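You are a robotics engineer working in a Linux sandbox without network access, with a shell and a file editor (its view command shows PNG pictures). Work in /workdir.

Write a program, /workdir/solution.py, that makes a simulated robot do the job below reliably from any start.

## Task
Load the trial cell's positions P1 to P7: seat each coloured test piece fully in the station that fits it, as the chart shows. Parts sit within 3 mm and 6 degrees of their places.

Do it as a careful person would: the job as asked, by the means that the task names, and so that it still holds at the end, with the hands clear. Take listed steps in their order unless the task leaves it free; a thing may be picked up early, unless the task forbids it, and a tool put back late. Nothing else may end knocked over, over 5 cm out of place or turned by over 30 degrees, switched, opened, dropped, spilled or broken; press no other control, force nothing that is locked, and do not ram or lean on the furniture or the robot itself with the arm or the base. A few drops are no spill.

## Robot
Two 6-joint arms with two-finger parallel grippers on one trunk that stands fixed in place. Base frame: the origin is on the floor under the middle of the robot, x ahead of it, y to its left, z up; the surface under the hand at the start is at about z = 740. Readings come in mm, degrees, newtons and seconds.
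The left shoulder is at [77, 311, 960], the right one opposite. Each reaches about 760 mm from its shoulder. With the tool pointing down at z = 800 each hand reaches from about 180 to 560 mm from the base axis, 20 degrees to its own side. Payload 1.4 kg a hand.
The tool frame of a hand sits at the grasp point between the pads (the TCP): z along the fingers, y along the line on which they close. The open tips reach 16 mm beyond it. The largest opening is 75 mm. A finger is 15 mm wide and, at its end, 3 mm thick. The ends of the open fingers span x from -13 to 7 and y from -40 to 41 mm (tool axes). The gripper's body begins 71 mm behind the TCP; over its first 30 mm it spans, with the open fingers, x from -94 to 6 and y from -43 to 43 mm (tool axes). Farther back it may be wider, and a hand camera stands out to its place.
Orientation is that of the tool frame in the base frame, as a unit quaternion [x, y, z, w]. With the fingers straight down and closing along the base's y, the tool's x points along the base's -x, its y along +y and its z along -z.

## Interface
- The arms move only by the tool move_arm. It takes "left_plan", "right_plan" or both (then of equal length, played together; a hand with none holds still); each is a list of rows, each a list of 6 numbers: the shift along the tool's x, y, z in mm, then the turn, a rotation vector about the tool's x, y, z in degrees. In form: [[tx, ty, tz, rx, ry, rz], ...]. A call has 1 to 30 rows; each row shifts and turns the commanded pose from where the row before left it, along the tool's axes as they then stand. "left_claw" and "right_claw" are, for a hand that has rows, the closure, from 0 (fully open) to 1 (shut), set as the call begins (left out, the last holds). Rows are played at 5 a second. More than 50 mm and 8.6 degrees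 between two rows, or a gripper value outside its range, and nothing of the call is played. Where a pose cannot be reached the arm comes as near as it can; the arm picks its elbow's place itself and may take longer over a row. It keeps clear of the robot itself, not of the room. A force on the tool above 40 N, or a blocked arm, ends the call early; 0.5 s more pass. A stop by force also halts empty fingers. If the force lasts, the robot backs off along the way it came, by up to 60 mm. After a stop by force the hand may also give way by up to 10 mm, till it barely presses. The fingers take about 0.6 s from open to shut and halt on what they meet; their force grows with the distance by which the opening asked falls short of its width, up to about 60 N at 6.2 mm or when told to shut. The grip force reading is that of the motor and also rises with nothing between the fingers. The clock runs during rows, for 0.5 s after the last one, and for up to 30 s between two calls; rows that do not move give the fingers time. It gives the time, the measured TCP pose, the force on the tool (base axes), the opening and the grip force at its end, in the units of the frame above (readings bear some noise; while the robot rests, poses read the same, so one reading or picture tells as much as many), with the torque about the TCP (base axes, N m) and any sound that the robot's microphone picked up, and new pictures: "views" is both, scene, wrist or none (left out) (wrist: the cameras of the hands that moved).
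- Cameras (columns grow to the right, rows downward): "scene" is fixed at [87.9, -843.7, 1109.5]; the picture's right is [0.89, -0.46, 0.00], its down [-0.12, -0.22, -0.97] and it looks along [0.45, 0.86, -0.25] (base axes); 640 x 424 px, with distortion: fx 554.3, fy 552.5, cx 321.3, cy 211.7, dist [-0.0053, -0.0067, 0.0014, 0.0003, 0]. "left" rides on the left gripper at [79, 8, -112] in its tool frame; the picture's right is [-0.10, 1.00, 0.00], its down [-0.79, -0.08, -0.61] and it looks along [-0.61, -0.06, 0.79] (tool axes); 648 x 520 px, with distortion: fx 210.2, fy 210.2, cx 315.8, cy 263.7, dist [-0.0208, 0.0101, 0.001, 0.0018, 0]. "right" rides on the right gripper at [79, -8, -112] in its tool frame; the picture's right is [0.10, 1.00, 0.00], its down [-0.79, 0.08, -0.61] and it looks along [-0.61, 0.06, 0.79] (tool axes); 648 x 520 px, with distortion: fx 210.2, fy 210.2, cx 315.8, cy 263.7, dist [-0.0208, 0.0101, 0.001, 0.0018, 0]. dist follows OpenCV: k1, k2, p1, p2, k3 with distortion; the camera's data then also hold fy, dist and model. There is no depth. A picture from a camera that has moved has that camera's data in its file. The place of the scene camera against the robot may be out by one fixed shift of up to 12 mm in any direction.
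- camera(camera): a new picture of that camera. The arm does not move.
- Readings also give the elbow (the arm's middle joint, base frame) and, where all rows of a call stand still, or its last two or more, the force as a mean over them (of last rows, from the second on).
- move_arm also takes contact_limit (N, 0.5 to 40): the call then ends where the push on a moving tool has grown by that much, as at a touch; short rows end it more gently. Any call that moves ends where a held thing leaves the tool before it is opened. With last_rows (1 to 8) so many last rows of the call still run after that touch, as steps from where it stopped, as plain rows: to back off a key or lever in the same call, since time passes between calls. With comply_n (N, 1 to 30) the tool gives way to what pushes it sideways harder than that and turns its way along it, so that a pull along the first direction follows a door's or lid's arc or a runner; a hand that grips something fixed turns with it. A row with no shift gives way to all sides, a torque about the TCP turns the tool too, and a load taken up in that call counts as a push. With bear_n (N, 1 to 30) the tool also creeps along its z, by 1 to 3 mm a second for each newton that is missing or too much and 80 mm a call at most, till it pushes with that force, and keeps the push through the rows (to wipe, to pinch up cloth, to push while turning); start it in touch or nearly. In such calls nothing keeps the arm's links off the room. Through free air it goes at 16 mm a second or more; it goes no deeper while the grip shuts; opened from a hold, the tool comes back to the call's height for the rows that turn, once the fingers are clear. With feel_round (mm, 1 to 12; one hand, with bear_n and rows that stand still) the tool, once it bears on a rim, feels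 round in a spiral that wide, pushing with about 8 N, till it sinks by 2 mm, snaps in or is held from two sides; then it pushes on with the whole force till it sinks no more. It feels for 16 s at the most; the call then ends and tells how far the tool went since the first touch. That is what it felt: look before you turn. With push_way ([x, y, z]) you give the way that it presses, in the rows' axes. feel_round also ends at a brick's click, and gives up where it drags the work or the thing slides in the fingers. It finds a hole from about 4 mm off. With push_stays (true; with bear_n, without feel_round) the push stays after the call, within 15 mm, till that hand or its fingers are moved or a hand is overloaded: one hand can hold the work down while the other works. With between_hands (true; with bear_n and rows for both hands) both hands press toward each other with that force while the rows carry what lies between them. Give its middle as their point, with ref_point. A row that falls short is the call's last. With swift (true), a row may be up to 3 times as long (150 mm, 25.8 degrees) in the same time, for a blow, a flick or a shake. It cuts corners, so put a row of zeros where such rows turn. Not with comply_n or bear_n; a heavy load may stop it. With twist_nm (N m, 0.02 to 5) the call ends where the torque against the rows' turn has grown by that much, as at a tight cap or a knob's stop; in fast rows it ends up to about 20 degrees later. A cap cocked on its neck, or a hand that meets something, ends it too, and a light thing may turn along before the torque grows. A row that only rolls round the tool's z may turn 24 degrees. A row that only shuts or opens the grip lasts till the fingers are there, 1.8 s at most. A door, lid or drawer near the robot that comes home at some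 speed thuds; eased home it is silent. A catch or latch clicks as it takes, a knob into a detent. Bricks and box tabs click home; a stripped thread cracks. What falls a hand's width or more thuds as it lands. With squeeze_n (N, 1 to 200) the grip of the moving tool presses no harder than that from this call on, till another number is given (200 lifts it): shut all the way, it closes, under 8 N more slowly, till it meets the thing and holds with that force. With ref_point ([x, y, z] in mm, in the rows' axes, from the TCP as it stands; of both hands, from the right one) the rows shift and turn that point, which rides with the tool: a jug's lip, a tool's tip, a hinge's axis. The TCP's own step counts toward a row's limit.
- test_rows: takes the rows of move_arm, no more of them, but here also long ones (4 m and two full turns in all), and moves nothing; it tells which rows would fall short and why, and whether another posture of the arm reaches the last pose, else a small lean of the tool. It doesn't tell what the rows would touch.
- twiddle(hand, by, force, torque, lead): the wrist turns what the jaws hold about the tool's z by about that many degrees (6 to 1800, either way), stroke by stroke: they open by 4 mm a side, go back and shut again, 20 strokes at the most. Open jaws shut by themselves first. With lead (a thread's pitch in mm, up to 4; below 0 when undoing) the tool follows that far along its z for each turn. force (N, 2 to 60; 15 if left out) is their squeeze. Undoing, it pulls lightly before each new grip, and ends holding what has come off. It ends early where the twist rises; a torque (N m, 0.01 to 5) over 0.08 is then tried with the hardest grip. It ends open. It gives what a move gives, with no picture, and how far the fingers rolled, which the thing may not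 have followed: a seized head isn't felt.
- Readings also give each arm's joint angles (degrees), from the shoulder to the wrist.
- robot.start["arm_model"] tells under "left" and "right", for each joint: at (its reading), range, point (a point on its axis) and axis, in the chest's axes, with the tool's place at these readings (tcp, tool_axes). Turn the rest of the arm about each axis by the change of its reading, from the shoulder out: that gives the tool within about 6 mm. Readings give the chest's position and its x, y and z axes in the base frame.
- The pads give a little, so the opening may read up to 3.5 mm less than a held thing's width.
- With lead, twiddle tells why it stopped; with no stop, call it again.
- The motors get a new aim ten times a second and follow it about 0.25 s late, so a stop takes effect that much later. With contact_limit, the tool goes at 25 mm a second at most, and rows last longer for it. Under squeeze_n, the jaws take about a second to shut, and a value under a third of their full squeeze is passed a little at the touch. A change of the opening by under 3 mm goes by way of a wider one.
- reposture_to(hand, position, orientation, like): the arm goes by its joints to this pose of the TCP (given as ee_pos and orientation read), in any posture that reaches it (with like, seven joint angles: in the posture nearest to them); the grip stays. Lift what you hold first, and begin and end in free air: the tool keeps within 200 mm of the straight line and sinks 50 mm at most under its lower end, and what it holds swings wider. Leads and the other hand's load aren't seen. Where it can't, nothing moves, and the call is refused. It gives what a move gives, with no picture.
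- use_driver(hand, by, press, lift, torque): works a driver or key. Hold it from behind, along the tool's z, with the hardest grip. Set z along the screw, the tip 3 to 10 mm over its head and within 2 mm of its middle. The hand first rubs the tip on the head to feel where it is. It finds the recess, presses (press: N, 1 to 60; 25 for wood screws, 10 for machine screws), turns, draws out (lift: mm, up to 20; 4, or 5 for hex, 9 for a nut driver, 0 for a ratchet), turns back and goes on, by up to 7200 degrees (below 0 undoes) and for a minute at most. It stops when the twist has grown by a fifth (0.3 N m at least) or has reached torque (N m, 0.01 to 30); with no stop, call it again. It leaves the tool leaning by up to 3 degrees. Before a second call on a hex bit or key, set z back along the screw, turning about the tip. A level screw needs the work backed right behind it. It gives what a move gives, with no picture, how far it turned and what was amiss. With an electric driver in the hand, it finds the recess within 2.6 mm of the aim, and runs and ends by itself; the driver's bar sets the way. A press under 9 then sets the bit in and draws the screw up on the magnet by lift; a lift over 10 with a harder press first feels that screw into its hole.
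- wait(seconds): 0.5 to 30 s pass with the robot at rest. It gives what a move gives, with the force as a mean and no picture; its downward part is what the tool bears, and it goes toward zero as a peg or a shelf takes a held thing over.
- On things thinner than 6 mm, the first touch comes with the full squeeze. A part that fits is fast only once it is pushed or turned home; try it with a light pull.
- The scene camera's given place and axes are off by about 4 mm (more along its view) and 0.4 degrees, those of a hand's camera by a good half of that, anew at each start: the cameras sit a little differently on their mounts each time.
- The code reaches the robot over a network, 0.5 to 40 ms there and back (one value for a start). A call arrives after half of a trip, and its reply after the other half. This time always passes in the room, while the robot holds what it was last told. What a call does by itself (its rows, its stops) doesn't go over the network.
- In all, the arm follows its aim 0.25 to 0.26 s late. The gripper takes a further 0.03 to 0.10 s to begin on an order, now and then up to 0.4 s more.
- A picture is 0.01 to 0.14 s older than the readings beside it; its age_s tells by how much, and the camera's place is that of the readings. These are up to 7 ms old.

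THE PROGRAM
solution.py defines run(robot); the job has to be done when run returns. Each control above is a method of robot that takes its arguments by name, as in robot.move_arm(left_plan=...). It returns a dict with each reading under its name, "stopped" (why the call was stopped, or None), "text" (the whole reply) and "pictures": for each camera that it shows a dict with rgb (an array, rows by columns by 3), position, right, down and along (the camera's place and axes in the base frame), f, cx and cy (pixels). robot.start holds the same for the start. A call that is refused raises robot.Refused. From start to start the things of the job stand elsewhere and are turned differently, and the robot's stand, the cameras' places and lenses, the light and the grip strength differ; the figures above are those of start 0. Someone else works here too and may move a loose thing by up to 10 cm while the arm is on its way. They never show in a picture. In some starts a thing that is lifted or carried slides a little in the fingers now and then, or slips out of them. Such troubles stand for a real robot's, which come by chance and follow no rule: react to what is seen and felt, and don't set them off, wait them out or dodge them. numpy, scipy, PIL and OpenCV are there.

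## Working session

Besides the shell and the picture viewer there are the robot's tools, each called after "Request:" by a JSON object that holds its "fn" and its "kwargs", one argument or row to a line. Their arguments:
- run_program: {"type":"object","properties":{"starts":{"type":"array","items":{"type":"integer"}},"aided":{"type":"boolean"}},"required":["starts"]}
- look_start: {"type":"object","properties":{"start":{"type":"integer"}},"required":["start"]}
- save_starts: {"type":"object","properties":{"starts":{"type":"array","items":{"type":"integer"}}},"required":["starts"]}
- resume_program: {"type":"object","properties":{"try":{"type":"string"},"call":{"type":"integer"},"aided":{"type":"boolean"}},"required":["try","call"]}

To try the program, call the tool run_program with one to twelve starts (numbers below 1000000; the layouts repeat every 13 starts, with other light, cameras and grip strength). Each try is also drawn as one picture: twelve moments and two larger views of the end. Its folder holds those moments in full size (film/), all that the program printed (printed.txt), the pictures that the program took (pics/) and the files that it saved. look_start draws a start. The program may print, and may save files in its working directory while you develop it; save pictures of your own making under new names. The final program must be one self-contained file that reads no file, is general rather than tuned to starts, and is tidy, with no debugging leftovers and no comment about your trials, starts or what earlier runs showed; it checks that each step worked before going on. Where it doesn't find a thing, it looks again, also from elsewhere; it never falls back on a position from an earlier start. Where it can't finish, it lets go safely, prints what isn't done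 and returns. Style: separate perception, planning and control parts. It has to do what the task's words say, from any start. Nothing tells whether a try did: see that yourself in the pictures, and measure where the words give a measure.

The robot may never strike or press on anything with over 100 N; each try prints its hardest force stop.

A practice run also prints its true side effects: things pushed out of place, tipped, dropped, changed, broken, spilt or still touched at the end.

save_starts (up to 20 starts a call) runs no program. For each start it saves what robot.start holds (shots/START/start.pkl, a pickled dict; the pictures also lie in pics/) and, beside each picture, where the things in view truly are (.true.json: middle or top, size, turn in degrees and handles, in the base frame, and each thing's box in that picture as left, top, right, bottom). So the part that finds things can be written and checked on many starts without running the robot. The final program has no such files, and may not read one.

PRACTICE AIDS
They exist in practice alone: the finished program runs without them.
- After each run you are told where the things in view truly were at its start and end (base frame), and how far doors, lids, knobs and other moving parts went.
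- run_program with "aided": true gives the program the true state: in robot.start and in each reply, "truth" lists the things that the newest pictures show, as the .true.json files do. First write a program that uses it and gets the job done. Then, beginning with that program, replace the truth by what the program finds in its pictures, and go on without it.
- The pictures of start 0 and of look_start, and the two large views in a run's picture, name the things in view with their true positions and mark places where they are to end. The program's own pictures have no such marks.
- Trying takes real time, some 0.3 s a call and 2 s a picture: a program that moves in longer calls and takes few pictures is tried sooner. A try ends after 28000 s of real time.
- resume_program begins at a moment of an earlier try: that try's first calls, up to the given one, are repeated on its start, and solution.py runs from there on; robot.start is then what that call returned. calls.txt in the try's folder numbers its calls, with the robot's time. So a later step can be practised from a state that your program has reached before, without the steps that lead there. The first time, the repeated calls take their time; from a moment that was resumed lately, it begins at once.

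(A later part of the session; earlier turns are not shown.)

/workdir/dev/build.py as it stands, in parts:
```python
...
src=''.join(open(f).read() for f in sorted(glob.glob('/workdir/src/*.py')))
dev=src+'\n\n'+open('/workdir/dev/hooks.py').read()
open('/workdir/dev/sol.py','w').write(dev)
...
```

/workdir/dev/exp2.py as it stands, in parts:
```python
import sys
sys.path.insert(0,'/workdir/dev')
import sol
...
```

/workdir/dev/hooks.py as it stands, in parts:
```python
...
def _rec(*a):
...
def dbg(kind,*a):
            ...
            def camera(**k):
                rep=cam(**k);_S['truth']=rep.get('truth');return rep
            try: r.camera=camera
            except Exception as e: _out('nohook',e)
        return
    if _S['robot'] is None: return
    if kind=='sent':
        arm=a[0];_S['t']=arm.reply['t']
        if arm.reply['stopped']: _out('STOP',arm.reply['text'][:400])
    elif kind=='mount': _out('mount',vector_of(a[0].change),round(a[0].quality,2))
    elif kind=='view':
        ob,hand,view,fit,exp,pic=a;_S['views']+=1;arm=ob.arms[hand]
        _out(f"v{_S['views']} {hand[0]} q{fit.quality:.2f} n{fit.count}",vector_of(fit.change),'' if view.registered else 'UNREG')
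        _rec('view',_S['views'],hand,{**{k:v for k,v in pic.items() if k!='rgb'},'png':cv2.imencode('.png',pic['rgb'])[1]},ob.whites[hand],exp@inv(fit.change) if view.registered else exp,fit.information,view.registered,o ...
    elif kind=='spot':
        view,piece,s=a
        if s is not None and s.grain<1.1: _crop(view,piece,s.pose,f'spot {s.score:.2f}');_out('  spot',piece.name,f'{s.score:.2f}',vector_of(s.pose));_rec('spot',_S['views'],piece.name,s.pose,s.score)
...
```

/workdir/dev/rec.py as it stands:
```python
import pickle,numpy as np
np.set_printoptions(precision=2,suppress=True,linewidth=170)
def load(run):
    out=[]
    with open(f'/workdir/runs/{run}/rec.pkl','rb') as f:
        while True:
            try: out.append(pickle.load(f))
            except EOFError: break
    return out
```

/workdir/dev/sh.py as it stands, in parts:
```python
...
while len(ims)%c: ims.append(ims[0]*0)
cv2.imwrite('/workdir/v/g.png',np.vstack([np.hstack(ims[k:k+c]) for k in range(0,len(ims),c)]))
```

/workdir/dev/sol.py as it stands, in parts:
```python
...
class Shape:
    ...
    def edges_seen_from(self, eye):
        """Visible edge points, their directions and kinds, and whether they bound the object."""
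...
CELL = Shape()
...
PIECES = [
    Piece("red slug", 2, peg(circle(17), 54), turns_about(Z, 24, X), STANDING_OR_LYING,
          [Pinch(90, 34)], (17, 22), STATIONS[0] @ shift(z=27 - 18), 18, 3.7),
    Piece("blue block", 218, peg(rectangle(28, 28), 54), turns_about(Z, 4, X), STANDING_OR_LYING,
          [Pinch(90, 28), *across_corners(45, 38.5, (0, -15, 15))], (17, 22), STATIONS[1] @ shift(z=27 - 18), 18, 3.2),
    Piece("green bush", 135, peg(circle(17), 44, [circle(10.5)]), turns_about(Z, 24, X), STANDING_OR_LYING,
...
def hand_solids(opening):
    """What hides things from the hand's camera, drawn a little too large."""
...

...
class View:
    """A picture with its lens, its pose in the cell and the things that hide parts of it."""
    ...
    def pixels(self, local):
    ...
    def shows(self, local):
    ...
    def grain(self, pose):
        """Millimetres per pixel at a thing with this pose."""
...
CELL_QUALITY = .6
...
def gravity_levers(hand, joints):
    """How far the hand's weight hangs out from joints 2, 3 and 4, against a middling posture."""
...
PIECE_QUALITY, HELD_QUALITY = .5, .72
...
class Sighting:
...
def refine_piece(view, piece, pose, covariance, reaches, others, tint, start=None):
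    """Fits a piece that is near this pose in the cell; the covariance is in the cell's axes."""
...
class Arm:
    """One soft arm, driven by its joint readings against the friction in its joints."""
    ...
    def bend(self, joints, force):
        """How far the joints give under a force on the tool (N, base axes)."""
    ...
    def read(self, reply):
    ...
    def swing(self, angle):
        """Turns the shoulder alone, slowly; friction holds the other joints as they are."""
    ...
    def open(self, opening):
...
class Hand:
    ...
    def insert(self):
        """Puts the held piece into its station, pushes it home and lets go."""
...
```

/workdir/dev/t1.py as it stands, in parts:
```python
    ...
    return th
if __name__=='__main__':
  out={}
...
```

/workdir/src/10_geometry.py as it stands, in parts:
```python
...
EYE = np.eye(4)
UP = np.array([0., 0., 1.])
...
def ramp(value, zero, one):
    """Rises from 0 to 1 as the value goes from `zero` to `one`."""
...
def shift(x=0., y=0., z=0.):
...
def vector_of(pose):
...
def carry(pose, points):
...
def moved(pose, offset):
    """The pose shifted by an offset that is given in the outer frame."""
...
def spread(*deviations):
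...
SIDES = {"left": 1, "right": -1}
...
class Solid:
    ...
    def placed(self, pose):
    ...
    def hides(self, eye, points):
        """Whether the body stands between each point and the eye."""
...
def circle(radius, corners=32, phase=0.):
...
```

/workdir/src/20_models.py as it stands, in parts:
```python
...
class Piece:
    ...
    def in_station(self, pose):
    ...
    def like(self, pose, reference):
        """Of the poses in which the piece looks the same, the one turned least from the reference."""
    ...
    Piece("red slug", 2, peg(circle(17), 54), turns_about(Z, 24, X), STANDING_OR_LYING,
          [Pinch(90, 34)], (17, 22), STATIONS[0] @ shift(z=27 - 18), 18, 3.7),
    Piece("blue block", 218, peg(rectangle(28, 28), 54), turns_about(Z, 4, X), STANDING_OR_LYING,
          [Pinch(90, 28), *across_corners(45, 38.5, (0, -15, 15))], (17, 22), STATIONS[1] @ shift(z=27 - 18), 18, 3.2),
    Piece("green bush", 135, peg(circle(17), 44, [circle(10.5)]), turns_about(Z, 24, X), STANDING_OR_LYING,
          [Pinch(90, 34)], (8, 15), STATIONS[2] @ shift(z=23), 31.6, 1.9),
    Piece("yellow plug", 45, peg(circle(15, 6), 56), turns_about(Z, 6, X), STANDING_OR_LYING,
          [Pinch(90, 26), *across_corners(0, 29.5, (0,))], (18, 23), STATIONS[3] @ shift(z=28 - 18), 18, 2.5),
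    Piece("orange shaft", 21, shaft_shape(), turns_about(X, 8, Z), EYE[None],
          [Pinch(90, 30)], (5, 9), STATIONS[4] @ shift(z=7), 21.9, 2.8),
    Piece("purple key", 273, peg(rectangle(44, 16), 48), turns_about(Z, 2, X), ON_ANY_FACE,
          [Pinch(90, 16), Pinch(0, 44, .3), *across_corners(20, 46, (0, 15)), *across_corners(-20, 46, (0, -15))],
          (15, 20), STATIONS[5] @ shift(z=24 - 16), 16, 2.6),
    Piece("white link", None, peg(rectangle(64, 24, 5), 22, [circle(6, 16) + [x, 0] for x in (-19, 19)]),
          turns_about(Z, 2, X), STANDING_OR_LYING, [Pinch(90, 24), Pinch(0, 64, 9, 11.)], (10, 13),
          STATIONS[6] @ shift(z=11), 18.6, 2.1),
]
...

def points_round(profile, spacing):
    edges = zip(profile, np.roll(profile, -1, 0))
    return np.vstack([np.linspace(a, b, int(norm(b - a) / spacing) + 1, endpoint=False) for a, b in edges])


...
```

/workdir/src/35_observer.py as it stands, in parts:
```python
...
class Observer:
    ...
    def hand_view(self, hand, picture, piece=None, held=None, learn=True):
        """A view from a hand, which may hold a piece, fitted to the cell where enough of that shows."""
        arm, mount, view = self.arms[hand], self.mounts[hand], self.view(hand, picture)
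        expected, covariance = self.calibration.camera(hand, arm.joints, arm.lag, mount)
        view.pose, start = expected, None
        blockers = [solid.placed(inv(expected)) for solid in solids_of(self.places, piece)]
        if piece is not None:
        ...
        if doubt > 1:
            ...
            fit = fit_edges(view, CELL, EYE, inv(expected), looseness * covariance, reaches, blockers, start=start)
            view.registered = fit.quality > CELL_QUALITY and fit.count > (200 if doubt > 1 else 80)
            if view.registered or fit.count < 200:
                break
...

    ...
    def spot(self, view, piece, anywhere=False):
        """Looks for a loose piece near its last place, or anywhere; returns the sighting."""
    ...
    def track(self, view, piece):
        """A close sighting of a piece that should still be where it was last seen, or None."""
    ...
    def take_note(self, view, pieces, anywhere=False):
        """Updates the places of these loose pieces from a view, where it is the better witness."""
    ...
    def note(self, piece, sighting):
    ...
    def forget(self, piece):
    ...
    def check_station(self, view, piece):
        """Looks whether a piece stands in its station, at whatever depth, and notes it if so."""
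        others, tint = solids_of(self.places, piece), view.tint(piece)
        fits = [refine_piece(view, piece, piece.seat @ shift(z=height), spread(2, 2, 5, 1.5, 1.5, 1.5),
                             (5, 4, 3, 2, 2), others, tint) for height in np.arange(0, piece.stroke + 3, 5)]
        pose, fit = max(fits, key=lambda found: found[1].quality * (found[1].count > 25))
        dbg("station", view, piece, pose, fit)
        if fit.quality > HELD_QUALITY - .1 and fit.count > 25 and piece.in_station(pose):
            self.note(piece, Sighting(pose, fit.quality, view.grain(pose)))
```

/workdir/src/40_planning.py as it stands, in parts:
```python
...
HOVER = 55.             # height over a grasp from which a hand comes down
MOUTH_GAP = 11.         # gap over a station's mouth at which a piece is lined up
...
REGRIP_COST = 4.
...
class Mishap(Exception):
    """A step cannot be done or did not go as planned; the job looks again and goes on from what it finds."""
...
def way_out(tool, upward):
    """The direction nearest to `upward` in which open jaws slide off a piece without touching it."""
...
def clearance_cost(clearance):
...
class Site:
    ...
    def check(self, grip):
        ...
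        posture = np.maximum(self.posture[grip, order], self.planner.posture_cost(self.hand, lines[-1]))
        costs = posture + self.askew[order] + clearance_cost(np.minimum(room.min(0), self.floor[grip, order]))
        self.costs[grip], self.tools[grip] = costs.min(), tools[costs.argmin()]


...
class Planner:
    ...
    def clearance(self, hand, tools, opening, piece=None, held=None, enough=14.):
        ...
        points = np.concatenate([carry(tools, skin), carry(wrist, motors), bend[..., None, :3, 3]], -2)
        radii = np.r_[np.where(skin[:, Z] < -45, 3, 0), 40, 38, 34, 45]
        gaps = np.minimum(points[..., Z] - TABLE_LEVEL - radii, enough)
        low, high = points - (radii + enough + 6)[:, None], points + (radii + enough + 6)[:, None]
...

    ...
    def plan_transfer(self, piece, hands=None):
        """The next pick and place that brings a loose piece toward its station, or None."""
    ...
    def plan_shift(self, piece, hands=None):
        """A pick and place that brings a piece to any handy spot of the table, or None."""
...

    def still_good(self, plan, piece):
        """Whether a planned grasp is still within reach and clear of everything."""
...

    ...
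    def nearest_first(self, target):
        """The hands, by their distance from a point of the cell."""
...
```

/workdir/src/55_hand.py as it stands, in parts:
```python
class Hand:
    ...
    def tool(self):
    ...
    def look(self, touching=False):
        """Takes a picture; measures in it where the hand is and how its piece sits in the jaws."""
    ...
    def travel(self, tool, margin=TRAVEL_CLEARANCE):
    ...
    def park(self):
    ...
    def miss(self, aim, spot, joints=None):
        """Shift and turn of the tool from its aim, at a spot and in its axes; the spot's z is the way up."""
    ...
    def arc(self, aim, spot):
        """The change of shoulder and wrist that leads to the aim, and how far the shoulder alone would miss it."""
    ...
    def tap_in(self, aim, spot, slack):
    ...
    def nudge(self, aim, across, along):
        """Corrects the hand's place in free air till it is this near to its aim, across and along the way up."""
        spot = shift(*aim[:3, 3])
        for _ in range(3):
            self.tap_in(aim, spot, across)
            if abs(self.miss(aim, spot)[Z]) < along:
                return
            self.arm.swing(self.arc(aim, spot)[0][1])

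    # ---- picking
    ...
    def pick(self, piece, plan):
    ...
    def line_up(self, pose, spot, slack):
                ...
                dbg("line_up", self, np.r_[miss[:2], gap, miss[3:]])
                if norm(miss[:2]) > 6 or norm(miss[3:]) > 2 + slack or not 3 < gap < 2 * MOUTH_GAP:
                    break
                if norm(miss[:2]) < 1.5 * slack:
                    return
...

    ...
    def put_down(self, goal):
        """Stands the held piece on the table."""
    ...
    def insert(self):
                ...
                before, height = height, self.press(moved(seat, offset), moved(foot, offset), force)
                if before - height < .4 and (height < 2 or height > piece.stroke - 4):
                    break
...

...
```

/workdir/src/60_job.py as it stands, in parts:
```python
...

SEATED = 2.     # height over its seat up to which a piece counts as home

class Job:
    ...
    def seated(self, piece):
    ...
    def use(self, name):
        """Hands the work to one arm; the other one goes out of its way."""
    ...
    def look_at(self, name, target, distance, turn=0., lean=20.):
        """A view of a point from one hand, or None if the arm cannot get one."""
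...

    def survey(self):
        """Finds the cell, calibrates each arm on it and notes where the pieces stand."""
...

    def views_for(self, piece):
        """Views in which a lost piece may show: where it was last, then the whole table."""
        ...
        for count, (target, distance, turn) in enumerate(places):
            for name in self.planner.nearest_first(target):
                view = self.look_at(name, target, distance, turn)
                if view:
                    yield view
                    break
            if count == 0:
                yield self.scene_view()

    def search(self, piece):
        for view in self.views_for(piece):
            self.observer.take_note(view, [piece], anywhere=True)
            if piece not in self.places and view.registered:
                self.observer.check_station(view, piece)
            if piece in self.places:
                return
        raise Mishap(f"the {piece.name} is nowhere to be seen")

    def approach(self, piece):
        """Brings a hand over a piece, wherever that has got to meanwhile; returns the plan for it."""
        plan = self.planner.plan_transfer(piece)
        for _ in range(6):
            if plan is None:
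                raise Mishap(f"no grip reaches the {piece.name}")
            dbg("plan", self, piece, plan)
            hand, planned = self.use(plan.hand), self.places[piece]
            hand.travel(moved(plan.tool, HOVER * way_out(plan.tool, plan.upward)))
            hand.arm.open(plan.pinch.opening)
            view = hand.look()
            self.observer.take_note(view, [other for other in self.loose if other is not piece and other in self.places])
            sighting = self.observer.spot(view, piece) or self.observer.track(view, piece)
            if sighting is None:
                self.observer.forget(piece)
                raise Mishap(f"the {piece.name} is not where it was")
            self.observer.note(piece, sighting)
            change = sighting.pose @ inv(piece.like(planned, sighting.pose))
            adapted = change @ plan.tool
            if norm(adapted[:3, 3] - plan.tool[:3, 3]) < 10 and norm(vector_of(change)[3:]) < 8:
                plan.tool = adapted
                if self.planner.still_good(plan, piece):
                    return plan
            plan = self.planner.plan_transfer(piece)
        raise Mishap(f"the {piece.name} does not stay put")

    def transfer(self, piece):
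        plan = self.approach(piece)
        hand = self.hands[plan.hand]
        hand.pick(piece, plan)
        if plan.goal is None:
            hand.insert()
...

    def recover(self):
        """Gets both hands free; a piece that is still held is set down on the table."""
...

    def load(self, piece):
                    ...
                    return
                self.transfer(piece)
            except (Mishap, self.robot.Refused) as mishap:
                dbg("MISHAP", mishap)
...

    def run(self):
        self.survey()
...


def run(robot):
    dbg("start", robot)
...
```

```bash
cd /workdir; cat > dev/a14.py <<'E'
import sys,glob; sys.path.insert(0,'dev')
from rec import *; import sol; from sol import *
np.set_printoptions(precision=2,suppress=True,linewidth=170)
arm=Arm.__new__(Arm)
W={}
for d in sorted(sum((glob.glob(f'runs/{a}_start*') for a in sys.argv[1:]),[])):
    R=load(d.split('/')[-1]);name=None
    for r in R:
        if r[1]=='gripped': name=r[2]
        if r[1]=='shake' and len(r[4])==12 and r[8]>0:
            _,_,h,aim,st,f,q,c,w,dr=r;arm.hand=h
            b=arm.bend(q,-UP);lag=q-c-np.array([0,.38+.85*(gravity_levers(h,q)[0]-1),.3,.05,0,0])
            W.setdefault(name,[]).append(np.r_[b,lag,w])
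        if r[1]=='swing' and r[7]==0 and len(sys.argv)==2:
            _,_,h,an,bf,q,c,w=r;print(d[-7:],h[0],'swing %.2f moved %.2f lag %.2f L %.2f'%(an,(q-bf)[1],(q-c)[1],gravity_levers(h,q)[0]))
for n,v in W.items():
    v=np.array(v);b,l=v[:,:6],v[:,6:12];print(n,len(v),'assumed',v[0,-1],'per joint',((b*l).sum(0)/(b*b).sum(0).clip(1e-9))[1:4],'all %.2f'%((b*l).sum()/(b*b).sum()),'J4 lever',b[:,3].mean().round(2))
E
OPENBLAS_NUM_THREADS=1 python3 dev/a14.py 014; grep -n "" runs/014_start5/log.txt | sed -n '/PLAN blue/,/GRIP blue/p' | cut -c1-150
```

```text
_start5 r swing 0.40 moved 0.43 lag -1.06 L 0.91
_start5 r swing 0.88 moved 0.71 lag -1.38 L 1.00
_start5 r swing 0.32 moved 0.01 lag -1.53 L 1.00
_start5 r swing 0.61 moved 0.76 lag -1.13 L 0.76
_start5 l swing 0.30 moved 0.30 lag -1.51 L 1.00
_start5 l swing 0.44 moved 0.59 lag -1.54 L 0.98
_start5 l swing -0.35 moved 0.00 lag 1.53 L 1.01
_start5 l swing -0.37 moved -0.02 lag 1.53 L 1.01
_start5 l swing -0.39 moved 0.00 lag 1.57 L 1.01
_start5 r swing 0.36 moved 0.69 lag -1.40 L 1.11
_start5 r swing 0.30 moved 1.04 lag -0.80 L 1.10
_start5 r swing -0.71 moved -0.17 lag 2.24 L 1.10
_start5 r swing -0.74 moved -0.05 lag 2.40 L 1.10
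_start5 r swing -0.65 moved -0.17 lag 2.18 L 1.10
_start5 r swing -0.62 moved -0.04 lag 2.29 L 1.10
_start5 r swing -0.63 moved 0.02 lag 2.35 L 1.10
_start5 r swing -0.44 moved -0.11 lag 2.03 L 1.10
_start7 l swing 0.75 moved 0.31 lag -1.67 L 1.01
_start7 l swing 0.50 moved 0.39 lag -1.34 L 1.01
_start7 r swing 0.59 moved 0.44 lag -1.37 L 1.00
_start7 l swing 0.43 moved 0.32 lag -1.55 L 1.04
_start7 l swing -0.48 moved -0.10 lag 2.23 L 1.33
_start7 l swing -0.45 moved -0.07 lag 2.24 L 1.33
_start7 l swing -0.41 moved -0.12 lag 2.14 L 1.33
_start7 l swing -0.55 moved -0.07 lag 2.33 L 1.33
_start7 l swing -0.54 moved -0.10 lag 2.30 L 1.33
_start7 l swing -0.50 moved 0.02 lag 2.37 L 1.33
_start7 l swing -0.48 moved -0.02 lag 2.32 L 1.33
_start7 l swing -0.45 moved -0.01 lag 2.31 L 1.33
_start7 l swing -0.40 moved -0.06 lag 2.20 L 1.33
red slug 4 assumed 3.7 per joint [0.9  1.99 4.52] all 1.37 J4 lever 0.08
blue block 5 assumed 3.2 per joint [0.18 1.66 3.7 ] all 1.13 J4 lever 0.24
green bush 3 assumed 1.9 per joint [-0.64  1.57  1.24] all 0.10 J4 lever 0.14
yellow plug 3 assumed 2.5 per joint [-0.72  3.96  2.43] all 0.85 J4 lever 0.18
orange shaft 3 assumed 2.8 per joint [0.54 1.6  2.14] all 0.96 J4 lever 0.12
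purple key 3 assumed 2.6 per joint [0.06 0.03 3.42] all 0.63 J4 lever 0.16
white link 7 assumed 2.1 per joint [ 0.71 -2.3  21.87] all 0.03 J4 lever 0.02
58: 121.8 PLAN blue block right lean 55 w28 c2.9 [   6.6 -312.1   29.7] -> None
59: 134.4 v21 r q0.74 n292 [-2.   0.4 -0.3 -0.3  0.2  0.1] 
60: 134.4   spot blue block 0.92 [  10.6 -314.5   13.8    0.4    0.1   56.8]
61: 137.7 v22 r q0.78 n280 [-1.3 -0.9 -1.1 -0.  -0.  -0. ] 
62: 137.7   track blue block 0.99 [  11.9 -314.6   14.2    0.5    0.2   57. ] T[520.0, -314.0, 767.0] y-32.0 t0
63: 137.7   pick blue block h36 [ 1.3  1.   3.6 -0.2 -0.8 -0.2]
64: 143.2 v23 r q0.61 n259 [-5.6  1.3 -8.3  0.4 -0.5 -0.1] 
65: 143.2   track blue block 0.00 [  12.7 -316.6   12.9    0.5    0.1   57.4] T[520.0, -314.0, 767.0] y-32.0 t0
66: 143.2 MISHAP the blue block is no longer where it was
67: 147.1 PLAN blue block right lean 55 w28 c3.2 [  11.4 -315.7   34.6] -> None
68: 155.9 v24 r q0.67 n1501 [-2.1 -0.   1.2  0.4  0.3  0.4] 
69: 155.9   spot green bush 0.68 [ -86.3 -277.5   10.5   -0.1    0.1   17.6]
70: 155.9   spot blue block 0.85 [   8.6 -313.    13.8    0.1    0.1   55.5]
71: 158.6 v25 r q0.66 n1255 [-2.6  0.1  1.7  0.1  0.4 -0. ] 
72: 158.6   track blue block 0.85 [   8.6 -311.5   13.5    0.     0.    59.8] T[520.0, -314.0, 767.0] y-32.0 t0
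73: 158.6   pick blue block h31 [ 0.  -3.3  3.7 -0.1 -0.1 -4.2]
74: 166.4 v26 r q0.56 n628 [-1.9  1.1  2.6  0.3  0.2  0.3] UNREG
75: 166.4   track blue block 0.94 [  11.  -310.8   15.3    0.     0.1   58.6] T[520.0, -314.0, 767.0] y-32.0 t0
76: 166.4   pick blue block h0 [-0.3 -0.6 -0.9 -0.2  0.   1.3]
77: 167.6 GRIP blue block 27.1 want 28 at [14.9  0.1 12.6]
```

```bash
cd /workdir; cat > dev/vw.py <<'E'
"""python3 dev/vw.py RUN n1 n2 .. -> v/g.png : whole pictures of these views with the cell's edges"""
import sys; sys.path.insert(0,'/workdir/dev')
from rec import *; import sol; from sol import *
def views(run):
    out={}
    for r in load(run):
        if r[1]=='view':
            _,_,n,h,pic,wh,pose,info,reg,mount,q,c,op,pl,vals=r
            out[n]=dict(t=r[0],hand=h,pic=pic,white=wh,pose=pose,reg=reg,mount=mount,q=q,c=c,op=op,places={p:pl[p.name] for p in PIECES if p.name in pl},vals=vals)
    return out
def make(d):
    pic=dict(d['pic']);pic['rgb']=cv2.imdecode(pic['png'],1);v=View(pic,d['white']);v.pose=d['pose'];v.registered=d['reg']
    v.robot=[s.placed(inv(d['mount'])) for s in hand_solids(d['op'])];return v
def draw(v,shapes,k=1):
    im=(255*(v.image.clip(0,255)/255)**.7).astype(np.uint8);im=cv2.resize(im,None,fx=k,fy=k,interpolation=cv2.INTER_CUBIC)
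    for shape,P,col in shapes:
        pts=shape.edges_seen_from((inv(P)@v.pose)[:3,3])[0];loc=carry(inv(v.pose)@P,pts);ok=v.shows(loc)
        for s in v.robot: ok&=~s.hides(np.zeros(3),loc)
        for p in (v.pixels(loc[ok])+.5)*k-.5: cv2.circle(im,tuple((p*8).astype(int)),3,col,-1,cv2.LINE_AA,3)
    return im
if __name__=='__main__':
    V=views(sys.argv[1]);ims=[]
    for n in map(int,sys.argv[2:]):
        v=make(V[n]);ims.append(draw(v,[(CELL,EYE,(0,255,255))]+[(p.shape,P,(0,255,0)) for p,P in V[n]['places'].items()]))
    while len(ims)%2 and len(ims)>1: ims.append(ims[0]*0)
    cv2.imwrite('/workdir/v/g.png',(np.vstack([np.hstack(ims[k:k+2]) for k in range(0,len(ims),2)]))[...,::-1])
E
OPENBLAS_NUM_THREADS=1 python3 dev/vw.py 014_start5 22 23
```

```text
(no output)
```

View /workdir/v/g.png

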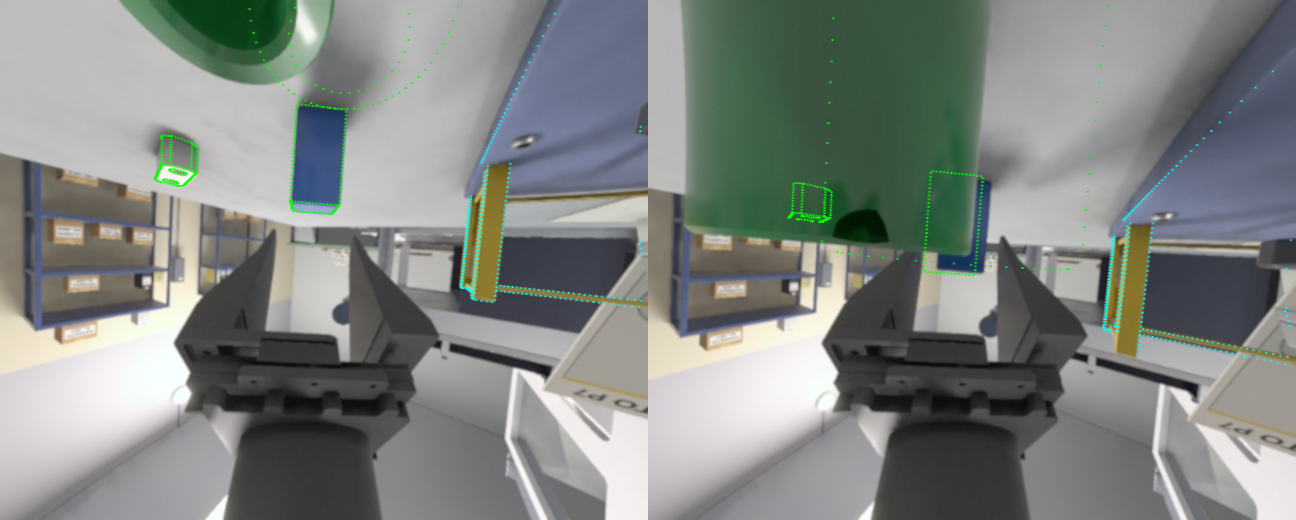

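```bash
cd /workdir; python3 - <<'E'
def edit(p,*pairs):
    s=open(p).read()
    for a,b in pairs:
        assert s.count(a)==1,(p,a,s.count(a))
        s=s.replace(a,b)
    open(p,'w').write(s)
open('/workdir/dev/ed.py','w').write('''def edit(p,*pairs):
    p='/workdir/'+p;s=open(p).read()
    for a,b in pairs:
        assert s.count(a)==1,(p,a,s.count(a))
        s=s.replace(a,b)
    open(p,'w').write(s)
def between(p,a,b,new):
    p='/workdir/'+p;s=open(p).read();i=s.index(a);j=s.index(b,i) if b else len(s)
    open(p,'w').write(s[:i]+new+s[j:])
''')
import sys;sys.path.insert(0,'dev')
from ed import *
edit('src/20_models.py',(", 18, 3.7)",", 18, 1.9)"),(", 18, 3.2)",", 18, 1.6)"),(", 31.6, 1.9)",", 31.6, .9)"),(", 18, 2.5)",", 18, 1.2)"),(", 21.9, 2.8)",", 21.9, 1.4)"),(", 16, 2.6)",", 16, 1.2)"),(", 18.6, 2.1)",", 18.6, .9)"),
 ("def points_round(",'''def sight_line(hand):
    """Points on the way from the hand's camera to what it holds."""
    return np.linspace([79., 8 * SIDES[hand], -112.], [0., 0., 12.], 12)[1:-3]


def points_round('''))
edit('src/35_observer.py',
 ("view.registered = fit.quality > CELL_QUALITY and fit.count > (200 if doubt > 1 else 80)",
  "wanted = CELL_QUALITY + .12 * ramp(fit.count, 1200, 400) * (looseness > 1)\n            view.registered = fit.quality > wanted and fit.count > (200 if doubt > 1 else 80)"),
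 ('''        fits = [refine_piece(view, piece, piece.seat @ shift(z=height), spread(2, 2, 5, 1.5, 1.5, 1.5),
                             (5, 4, 3, 2, 2), others, tint) for height in np.arange(0, piece.stroke + 3, 5)]
''','''        freedom = spread(.3, .3, .3, 1, 1, 1)
        freedom[:3, :3] += 25 * np.outer(piece.axis, piece.axis)
        fits = [refine_piece(view, piece, piece.seat @ shift(z=height), freedom, (5, 4, 3, 2, 2), others, tint)
                for height in np.arange(0, piece.stroke + 3, 5)]
'''),
 ('''        if fit.quality > HELD_QUALITY - .1 and fit.count > 25 and piece.in_station(pose):
            self.note(piece, Sighting(pose, fit.quality, view.grain(pose)))
''','''        there = view.registered and fit.quality > HELD_QUALITY - .1 and fit.count > 25 and piece.in_station(pose)
        if there:
            self.note(piece, Sighting(pose, fit.quality, view.grain(pose)))
        return there
'''))
edit('src/40_planning.py',
 ('''        costs = posture + self.askew[order] + clearance_cost(np.minimum(room.min(0), self.floor[grip, order]))
''','''        costs = posture + self.askew[order] + clearance_cost(np.minimum(room.min(0), self.floor[grip, order]))
        costs += self.planner.sight_cost(self.hand, tools, self.piece)
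'''),
 ('''        radii = np.r_[np.where(skin[:, Z] < -45, 3, 0), 40, 38, 34, 45]
''','''        return self.room(hand, points, np.r_[np.where(skin[:, Z] < -45, 3, 0), 40, 38, 34, 45], piece, enough)

    def sight_cost(self, hand, tools, piece):
        """The cost of things that stand between the hand's camera and the piece."""
        points = sight_line(hand)
        return 4 * ramp(self.room(hand, carry(tools, points), np.zeros(len(points)), piece, 10.), 10, -5)

    def room(self, hand, points, radii, piece, enough):
        """The least distance of each set of balls from everything but the piece."""
'''),
 ('''    def still_good(''','''    def blocker_of(self, piece, plan, neighbours):
        """A loose neighbour that is worth moving out of the way of a poor or missing plan, or None."""
        cost = np.inf if plan is None else plan.cost
        for other in neighbours if cost > 3 * REGRIP_COST else ():
            place = self.places.pop(other)
            better = self.plan_transfer(piece)
            self.places[other] = place
            if better and better.cost + 2 * REGRIP_COST < cost and self.plan_shift(other):
                return other
        return None

    def still_good('''))
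edit('src/55_hand.py',
 ('''        spot = shift(*aim[:3, 3])
        for _ in range(3):
            self.tap_in(aim, spot, across)
            if abs(self.miss(aim, spot)[Z]) < along:
                return
            self.arm.swing(self.arc(aim, spot)[0][1])
''','''        spot, extra = shift(*aim[:3, 3]), 0.
        for _ in range(4):
            self.tap_in(aim, spot, across)
            if abs(self.miss(aim, spot)[Z]) < along:
                return
            angle = self.arc(aim, spot)[0][1]
            extra = extra * (extra * angle > 0) + min(.15 * np.sign(angle), 0)
            self.arm.swing(angle + extra)
            extra += .2 * np.sign(angle)
'''),
 ("not 3 < gap < 2 * MOUTH_GAP","not 3 < gap < 3 * MOUTH_GAP"),
 ("if norm(miss[:2]) < 1.5 * slack:","if norm(miss[:2]) < slack + .4:"),
 ("if before - height < .4 and (height < 2 or height > piece.stroke - 4):","if height < .7 or (before - height < .5 and not 2.5 < height < piece.stroke - 4):"))
between('src/60_job.py','    def search(self','    def recover(self','''    def search(self, piece):
        for view in self.views_for(piece):
            if not self.observer.check_station(view, piece):
                self.observer.take_note(view, [piece], anywhere=True)
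            if piece in self.places:
                return
        raise Mishap(f"the {piece.name} is nowhere to be seen")

    def neighbours(self, piece):
        """The other loose pieces near a piece, the nearest first."""
        gaps = {other: norm(self.places[other][:3, 3] - self.places[piece][:3, 3])
                for other in self.loose if other in self.places and other is not piece}
        return [other for other in sorted(gaps, key=gaps.get) if gaps[other] < 200]

    def scout(self, piece):
        """Takes a closer look at the pieces round a piece, if any was seen only from afar."""
        sightings = self.observer.sightings
        for other in self.neighbours(piece):
            if other in sightings and sightings[other].grain > 1.35:
                view = self.look_near(self.places[other][:3, 3], 110)
                if view:
                    self.observer.take_note(view, [piece, *self.neighbours(piece)])

    def approach(self, piece, planning):
        """Brings a hand over a piece, wherever that has got to meanwhile; returns the plan for it."""
        plan = planning(piece)
        for _ in range(6):
            if plan is None:
                raise Mishap(f"no grip reaches the {piece.name}")
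            dbg("plan", self, piece, plan)
            hand, planned = self.use(plan.hand), self.places[piece]
            hand.travel(moved(plan.tool, HOVER * way_out(plan.tool, plan.upward)))
            hand.arm.open(plan.pinch.opening)
            view = hand.look()
            self.observer.take_note(view, self.neighbours(piece))
            sighting = self.observer.spot(view, piece) or self.observer.track(view, piece)
            if sighting is None:
                self.observer.forget(piece)
                raise Mishap(f"the {piece.name} is not where it was")
            self.observer.note(piece, sighting)
            change = sighting.pose @ inv(piece.like(planned, sighting.pose))
            adapted = change @ plan.tool
            if norm(adapted[:3, 3] - plan.tool[:3, 3]) < 10 and norm(vector_of(change)[3:]) < 8:
                plan.tool = adapted
                if self.planner.still_good(plan, piece):
                    return plan
            plan = planning(piece)
        raise Mishap(f"the {piece.name} does not stay put")

    def transfer(self, piece, planning):
        """One pick and place, with a look at where the piece has ended."""
        plan = self.approach(piece, planning)
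        hand = self.hands[plan.hand]
        hand.pick(piece, plan)
        if plan.goal is None:
            hand.insert()
            self.observer.forget(piece)
            self.observer.check_station(hand.look(), piece)
        else:
            hand.put_down(plan.goal)
            self.observer.take_note(hand.look(), [piece])

''')
edit('src/60_job.py',
 ("SEATED = 2. ","SEATED = 2.2"),
 ('''    def survey(self):''','''    def look_near(self, target, distance, turn=0.):
        """A view of a point from the nearest hand that can get one, or None."""
        views = (self.look_at(name, target, distance, turn) for name in self.planner.nearest_first(target))
        return next(filter(None, views), None)

    def survey(self):'''),
 ('''            for name in self.planner.nearest_first(target):
                view = self.look_at(name, target, distance, turn)
                if view:
                    yield view
                    break
''','''            view = self.look_near(target, distance, turn)
            if view:
                yield view
'''),
 ('''                self.transfer(piece)
''','''                self.scout(piece)
                blocker = self.planner.blocker_of(piece, self.planner.plan_transfer(piece), self.neighbours(piece))
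                if blocker:
                    dbg("NOTE blocker", blocker.name)
                    self.transfer(blocker, self.planner.plan_shift)
                else:
                    self.transfer(piece, self.planner.plan_transfer)
'''))
between('src/60_job.py','    def run(self):','def run(robot)','''    def inspect(self):
        """Looks over the loaded stations once more, and forgets the pieces that are not seen in them."""
        doubtful = [piece for piece in PIECES if self.seated(piece)]
        for piece in doubtful[1::3]:
            view = self.look_near(piece.seat[:3, 3], 130) if piece in doubtful else None
            if view:
                doubtful = [other for other in doubtful if view.grain(other.seat) > 1.4
                            or not self.observer.check_station(view, other)]
        for piece in doubtful:
            self.observer.forget(piece)

    def run(self):
        self.survey()
        for piece in PIECES:
            self.load(piece)
        self.inspect()
        for piece in self.loose:
            self.load(piece)
        for hand in self.hands.values():
            hand.park()
        print("Not seated:", [piece.name for piece in self.loose])


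''')
edit('dev/hooks.py',("        if arm.reply['stopped']:","        _rec('sent',arm.hand,arm.joints,arm.command,arm.reply[arm.hand+'_wrist_force'],arm.reply[arm.hand+'_moment'],arm.weight,arm.opening)\n        if arm.reply['stopped']:"))
E
python3 dev/build.py dev; python3 -c "import sys;sys.path.insert(0,'dev');import sol"
```

```text
(no output)
```

Request:
{"fn": "run_program", "kwargs": {
  "starts": [0,1,2,3,4,6],
  "aided": true
}}

```text
start 0: the program crashed; ended at 744 s after 334 calls; force stops 43, the hardest at 40 N; side effects: none; picture: runs/015_start0/film.png
truly, at the start (base frame, mm): round slug middle [585.0, 316.0, 767.0], turned -40.0 degrees; square block middle [574.0, -347.0, 767.0], turned -90.0 degrees; hollow bush middle [561.0, -435.0, 762.0], turned 65.0 degrees; hexagon plug middle [382.0, 240.0, 768.0], turned -179.0 degrees; short shaft middle [471.0, 339.0, 755.0], turned 146.0 degrees; flat key middle [709.0, 290.0, 764.0], turned -170.0 degrees; two-hole link middle [435.0, -307.0, 751.0], turned -2.0 degrees
truly, at the end (base frame, mm): round slug middle [561.0, 165.0, 787.0], turned -64.0 degrees; square block middle [658.0, 110.0, 837.0], turned -60.0 degrees; hollow bush middle [562.0, 55.0, 798.0], turned 106.0 degrees; hexagon plug middle [376.0, 280.0, 768.0], turned -152.0 degrees; short shaft middle [471.0, 339.0, 755.0], turned 146.0 degrees; flat key middle [709.0, 290.0, 764.0], turned -170.0 degrees; two-hole link middle [435.0, -307.0, 751.0], turned -2.0 degrees
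sured one
the left arm was stopped: stopped in row 1 (left hand): the force on the tool passed its limit at 40 N (the readings are from after the stop); the commanded pose is now the measured one
the left arm was stopped: stopped in row 1 (left hand): the force on the tool passed its limit at 40 N (the readings are from after the stop); the commanded pose is now the measured one
Traceback (most recent call last):
  File "solution.py", line 2066, in run
    Job(robot).run()
    ~~~~~~~~~~~~~~^^
  File "solution.py", line 2056, in run
    self.inspect()
    ~~~~~~~~~~~~^^
  File "solution.py", line 2045, in inspect
    view = self.look_near(piece.seat[:3, 3], 130) if piece in doubtful else None
           ~~~~~~~~~~~~~~^^^^^^^^^^^^^^^^^^^^^^^^
  File "solution.py", line 1918, in look_near
    return next(filter(None, views), None)
  File "solution.py", line 1917, in <genexpr>
    views = (self.look_at(name, target, distance, turn) for name in self.planner.nearest_first(target))
             ~~~~~~~~~~~~^^^^^^^^^^^^^^^^^^^^^^^^^^^^^^
  File "solution.py", line 1911, in look_at
    hand.travel(tool, 50.)
    ~~~~~~~~~~~^^^^^^^^^^^
  File "solution.py", line 1675, in travel
    self.travel_to_joints(self.calibration.readings_for(self.name, tool), margin)
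    ~~~~~~~~~~~~~~~~~~~~~^^^^^^^^^^^^^^^^^^^^^^^^^^^^^^^^^^^^^^^^^^^^^^^^^^^^^^^^
  File "solution.py", line 1671, in travel_to_joints
    self.arm.follow(self.planner.route(self.name, self.arm.joints, joints, self.arm.opening, self.piece,
    ~~~~~~~~~~~~~~~^^^^^^^^^^^^^^^^^^^^^^^^^^^^^^^^^^^^^^^^^^^^^^^^^^^^^^^^^^^^^^^^^^^^^^^^^^^^^^^^^^^^^
  File "solution.py", line 1586, in follow
    self.play(np.vstack([commands, commands[-1]]))
    ~~~~~~~~~^^^^^^^^^^^^^^^^^^^^^^^^^^^^^^^^^^^^^
  File "solution.py", line 1573, in play
    self.send(rows)
    ~~~~~~~~~^^^^^^
  File "solution.py", line 1557, in send
    raise Mishap(f"the {self.hand} arm was stopped: {self.reply['stopped']}")
<run_path>.Mishap: the left arm was stopped: stopped in row 1 (left hand): the force on the tool passed its limit at 40 N (the readings are from after the stop); the commanded pose is now the measured one

start 1: the program crashed; ended at 1163 s after 786 calls; force stops 3, the hardest at 40 N; side effects: none; picture: runs/015_start1/film.png
truly, at the start (base frame, mm): round slug middle [557.0, 193.0, 767.0], turned 4.0 degrees; square block middle [725.0, -440.0, 767.0], turned 15.0 degrees; hollow bush middle [423.0, -309.0, 762.0], turned 12.0 degrees; hexagon plug middle [452.0, 394.0, 768.0], turned 165.0 degrees; short shaft middle [476.0, 228.0, 755.0], turned -179.0 degrees; flat key middle [777.0, 229.0, 764.0], turned -72.0 degrees; two-hole link middle [488.0, -116.0, 751.0], turned -76.0 degrees
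truly, at the end (base frame, mm): round slug middle [611.0, 115.0, 787.0], turned 1.0 degrees; square block middle [708.0, 60.0, 837.0], turned 30.0 degrees; hollow bush middle [612.0, 5.0, 798.0], turned 51.0 degrees; hexagon plug middle [694.0, -50.0, 851.0], turned 148.0 degrees; short shaft middle [612.0, -106.0, 787.0], turned 110.0 degrees; flat key middle [348.0, -5.0, 764.0], turned 2.0 degrees; two-hole link middle [486.0, -115.0, 751.0], turned -64.0 degrees; position chart middle [918.0, -149.0, 873.0], turned -83.0 degrees
.run_path("solution.py")["run"](Robot())
  File "solution.py", line 2066, in run
    Job(robot).run()
    ~~~~~~~~~~~~~~^^
  File "solution.py", line 2055, in run
    self.load(piece)
    ~~~~~~~~~^^^^^^^
  File "solution.py", line 2035, in load
    self.transfer(piece, self.planner.plan_transfer)
    ~~~~~~~~~~~~~^^^^^^^^^^^^^^^^^^^^^^^^^^^^^^^^^^^
  File "solution.py", line 1998, in transfer
    plan = self.approach(piece, planning)
  File "solution.py", line 1978, in approach
    hand.travel(moved(plan.tool, HOVER * way_out(plan.tool, plan.upward)))
    ~~~~~~~~~~~^^^^^^^^^^^^^^^^^^^^^^^^^^^^^^^^^^^^^^^^^^^^^^^^^^^^^^^^^^^
  File "solution.py", line 1675, in travel
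    self.travel_to_joints(self.calibration.readings_for(self.name, tool), margin)
    ~~~~~~~~~~~~~~~~~~~~~^^^^^^^^^^^^^^^^^^^^^^^^^^^^^^^^^^^^^^^^^^^^^^^^^^^^^^^^
  File "solution.py", line 1671, in travel_to_joints
    self.arm.follow(self.planner.route(self.name, self.arm.joints, joints, self.arm.opening, self.piece,
    ~~~~~~~~~~~~~~~^^^^^^^^^^^^^^^^^^^^^^^^^^^^^^^^^^^^^^^^^^^^^^^^^^^^^^^^^^^^^^^^^^^^^^^^^^^^^^^^^^^^^
                                       self.held, margin))
                                       ^^^^^^^^^^^^^^^^^^^
  File "solution.py", line 1579, in follow
    steps = np.diff(tool_at(self.hand, path)[:, :3, 3], axis=0)
                    ~~~~~~~^^^^^^^^^^^^^^^^^
  File "solution.py", line 131, in tool_at
    return arm_frames(hand, joints)[-1]
           ~~~~~~~~~~^^^^^^^^^^^^^^
  File "solution.py", line 122, in arm_frames
    side, q = SIDES[hand], np.moveaxis(np.asarray(joints, float), -1, 0)
                           ~~~~~~~~~~~^^^^^^^^^^^^^^^^^^^^^^^^^^^^^^^^^^
    source = normalize_axis_tuple(source, a.ndim, 'source')
    axis = tuple(normalize_axis_index(ax, ndim, argname) for ax in axis)
    axis = tuple(normalize_axis_index(ax, ndim, argname) for ax in axis)
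                 ~~~~~~~~~~~~~~~~~~~~^^^^^^^^^^^^^^^^^^^
numpy.exceptions.AxisError: source: axis -1 is out of bounds for array of dimension 0

start 2: the program ran to its end; ended at 827 s after 517 calls; force stops 0; side effects: none; picture: runs/015_start2/film.png
truly, at the start (base frame, mm): round slug middle [425.0, 162.0, 767.0], turned 18.0 degrees; square block middle [376.0, -229.0, 767.0], turned 96.0 degrees; hollow bush middle [337.0, -498.0, 762.0], turned 68.0 degrees; hexagon plug middle [491.0, 307.0, 768.0], turned -176.0 degrees; short shaft middle [574.0, 280.0, 755.0], turned 149.0 degrees; flat key middle [591.0, 170.0, 764.0], turned 132.0 degrees; two-hole link middle [582.0, -540.0, 751.0], turned -107.0 degrees
truly, at the end (base frame, mm): round slug middle [512.0, 65.0, 787.0], turned 6.0 degrees; square block middle [608.0, 10.0, 837.0], turned 120.0 degrees; hollow bush middle [512.0, -45.0, 798.0], turned 128.0 degrees; hexagon plug middle [594.0, -100.0, 851.0], turned 148.0 degrees; short shaft middle [512.0, -155.0, 787.0], turned 110.0 degrees; flat key middle [608.0, -201.0, 823.0], turned -90.0 degrees; two-hole link middle [511.0, -265.0, 791.0], turned -130.0 degrees
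the right hand cannot reach its aim
Not seated: []

start 3: the program ran to its end; ended at 1673 s after 1068 calls; force stops 1, the hardest at 40 N; side effects: none; picture: runs/015_start3/film.png
truly, at the start (base frame, mm): round slug middle [471.0, 85.0, 767.0], turned 90.0 degrees; square block middle [583.0, -366.0, 767.0], turned 158.0 degrees; hollow bush middle [473.0, -193.0, 762.0], turned 55.0 degrees; hexagon plug middle [517.0, 137.0, 768.0], turned 90.0 degrees; short shaft middle [514.0, 262.0, 755.0], turned -141.0 degrees; flat key middle [413.0, 391.0, 764.0], turned -155.0 degrees; two-hole link middle [495.0, -22.0, 751.0], turned -155.0 degrees
truly, at the end (base frame, mm): round slug middle [612.0, 215.0, 787.0], turned 106.0 degrees; square block middle [708.0, 160.0, 837.0], turned 121.0 degrees; hollow bush middle [612.0, 105.0, 798.0], turned 84.0 degrees; hexagon plug middle [694.0, 50.0, 851.0], turned 90.0 degrees; short shaft middle [612.0, -6.0, 787.0], turned 110.0 degrees; flat key middle [708.0, -51.0, 823.0], turned 90.0 degrees; two-hole link middle [611.0, -115.0, 791.0], turned -130.0 degrees
the left arm was stopped: stopped in row 11 (left hand): the held thing left the tool; the commanded pose is now the measured one
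the jaws did not close on the orange shaft
the jaws did not close on the orange shaft
the orange shaft is not where it was
the orange shaft is not where it was
the orange shaft is not where it was
the purple key is no longer where it was
the purple key is no longer where it was
the purple key is no longer where it was
the purple key is no longer where it was
the purple key is no longer where it was
the white link is no longer where it was
the right arm was stopped: stopped in row 9 (right hand): the arm was blocked (hand on something outside); the commanded pose is now the measured one
the orange shaft is not where it was
the orange shaft is not where it was
the right hand cannot reach its aim
the right hand cannot reach its aim
the right arm was stopped: stopped in row 3 (right hand): the force on the tool passed its limit at 40 N (the readings are from after the stop); the commanded pose is now the measured one
Not seated: []

start 4: the program ran to its end; ended at 543 s after 318 calls; force stops 0; side effects: none; picture: runs/015_start4/film.png
truly, at the start (base frame, mm): round slug middle [341.0, -171.0, 767.0], turned 58.0 degrees; square block middle [101.0, -693.0, 767.0], turned -85.0 degrees; hollow bush middle [230.0, -740.0, 762.0], turned -95.0 degrees; hexagon plug middle [655.0, -257.0, 768.0], turned 131.0 degrees; short shaft middle [606.0, -72.0, 755.0], turned -110.0 degrees; flat key middle [558.0, -146.0, 764.0], turned -81.0 degrees; two-hole link middle [104.0, -496.0, 751.0], turned 83.0 degrees
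truly, at the end (base frame, mm): round slug middle [443.0, -352.0, 787.0], turned 19.0 degrees; square block middle [472.0, -458.0, 837.0], turned -15.0 degrees; hollow bush middle [365.0, -429.0, 798.0], turned 113.0 degrees; hexagon plug middle [385.0, -526.0, 851.0], turned 103.0 degrees; short shaft middle [289.0, -506.0, 787.0], turned 65.0 degrees; flat key middle [323.0, -607.0, 823.0], turned -135.0 degrees; two-hole link middle [210.0, -584.0, 791.0], turned 5.0 degrees; position chart middle [541.0, -716.0, 873.0], turned -142.0 degrees
the right arm was stopped: stopped in row 9 (right hand): the held thing left the tool; the commanded pose is now the measured one
Not seated: []

start 6: the program ran to its end; ended at 618 s after 398 calls; force stops 0; side effects: none; picture: runs/015_start6/film.png
truly, at the start (base frame, mm): round slug middle [555.0, 353.0, 767.0], turned 170.0 degrees; square block middle [740.0, -330.0, 767.0], turned -135.0 degrees; hollow bush middle [357.0, -285.0, 762.0], turned -137.0 degrees; hexagon plug middle [529.0, 247.0, 768.0], turned -148.0 degrees; short shaft middle [378.0, 115.0, 755.0], turned -68.0 degrees; flat key middle [608.0, 397.0, 764.0], turned -77.0 degrees; two-hole link middle [581.0, -278.0, 751.0], turned 18.0 degrees
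truly, at the end (base frame, mm): round slug middle [562.0, 165.0, 787.0], turned 139.0 degrees; square block middle [658.0, 109.0, 837.0], turned -150.0 degrees; hollow bush middle [562.0, 55.0, 798.0], turned -125.0 degrees; hexagon plug middle [644.0, 0.0, 851.0], turned -148.0 degrees; short shaft middle [562.0, -55.0, 787.0], turned -70.0 degrees; flat key middle [658.0, -101.0, 823.0], turned -90.0 degrees; two-hole link middle [562.0, -165.0, 791.0], turned 50.0 degrees
Not seated: []
```

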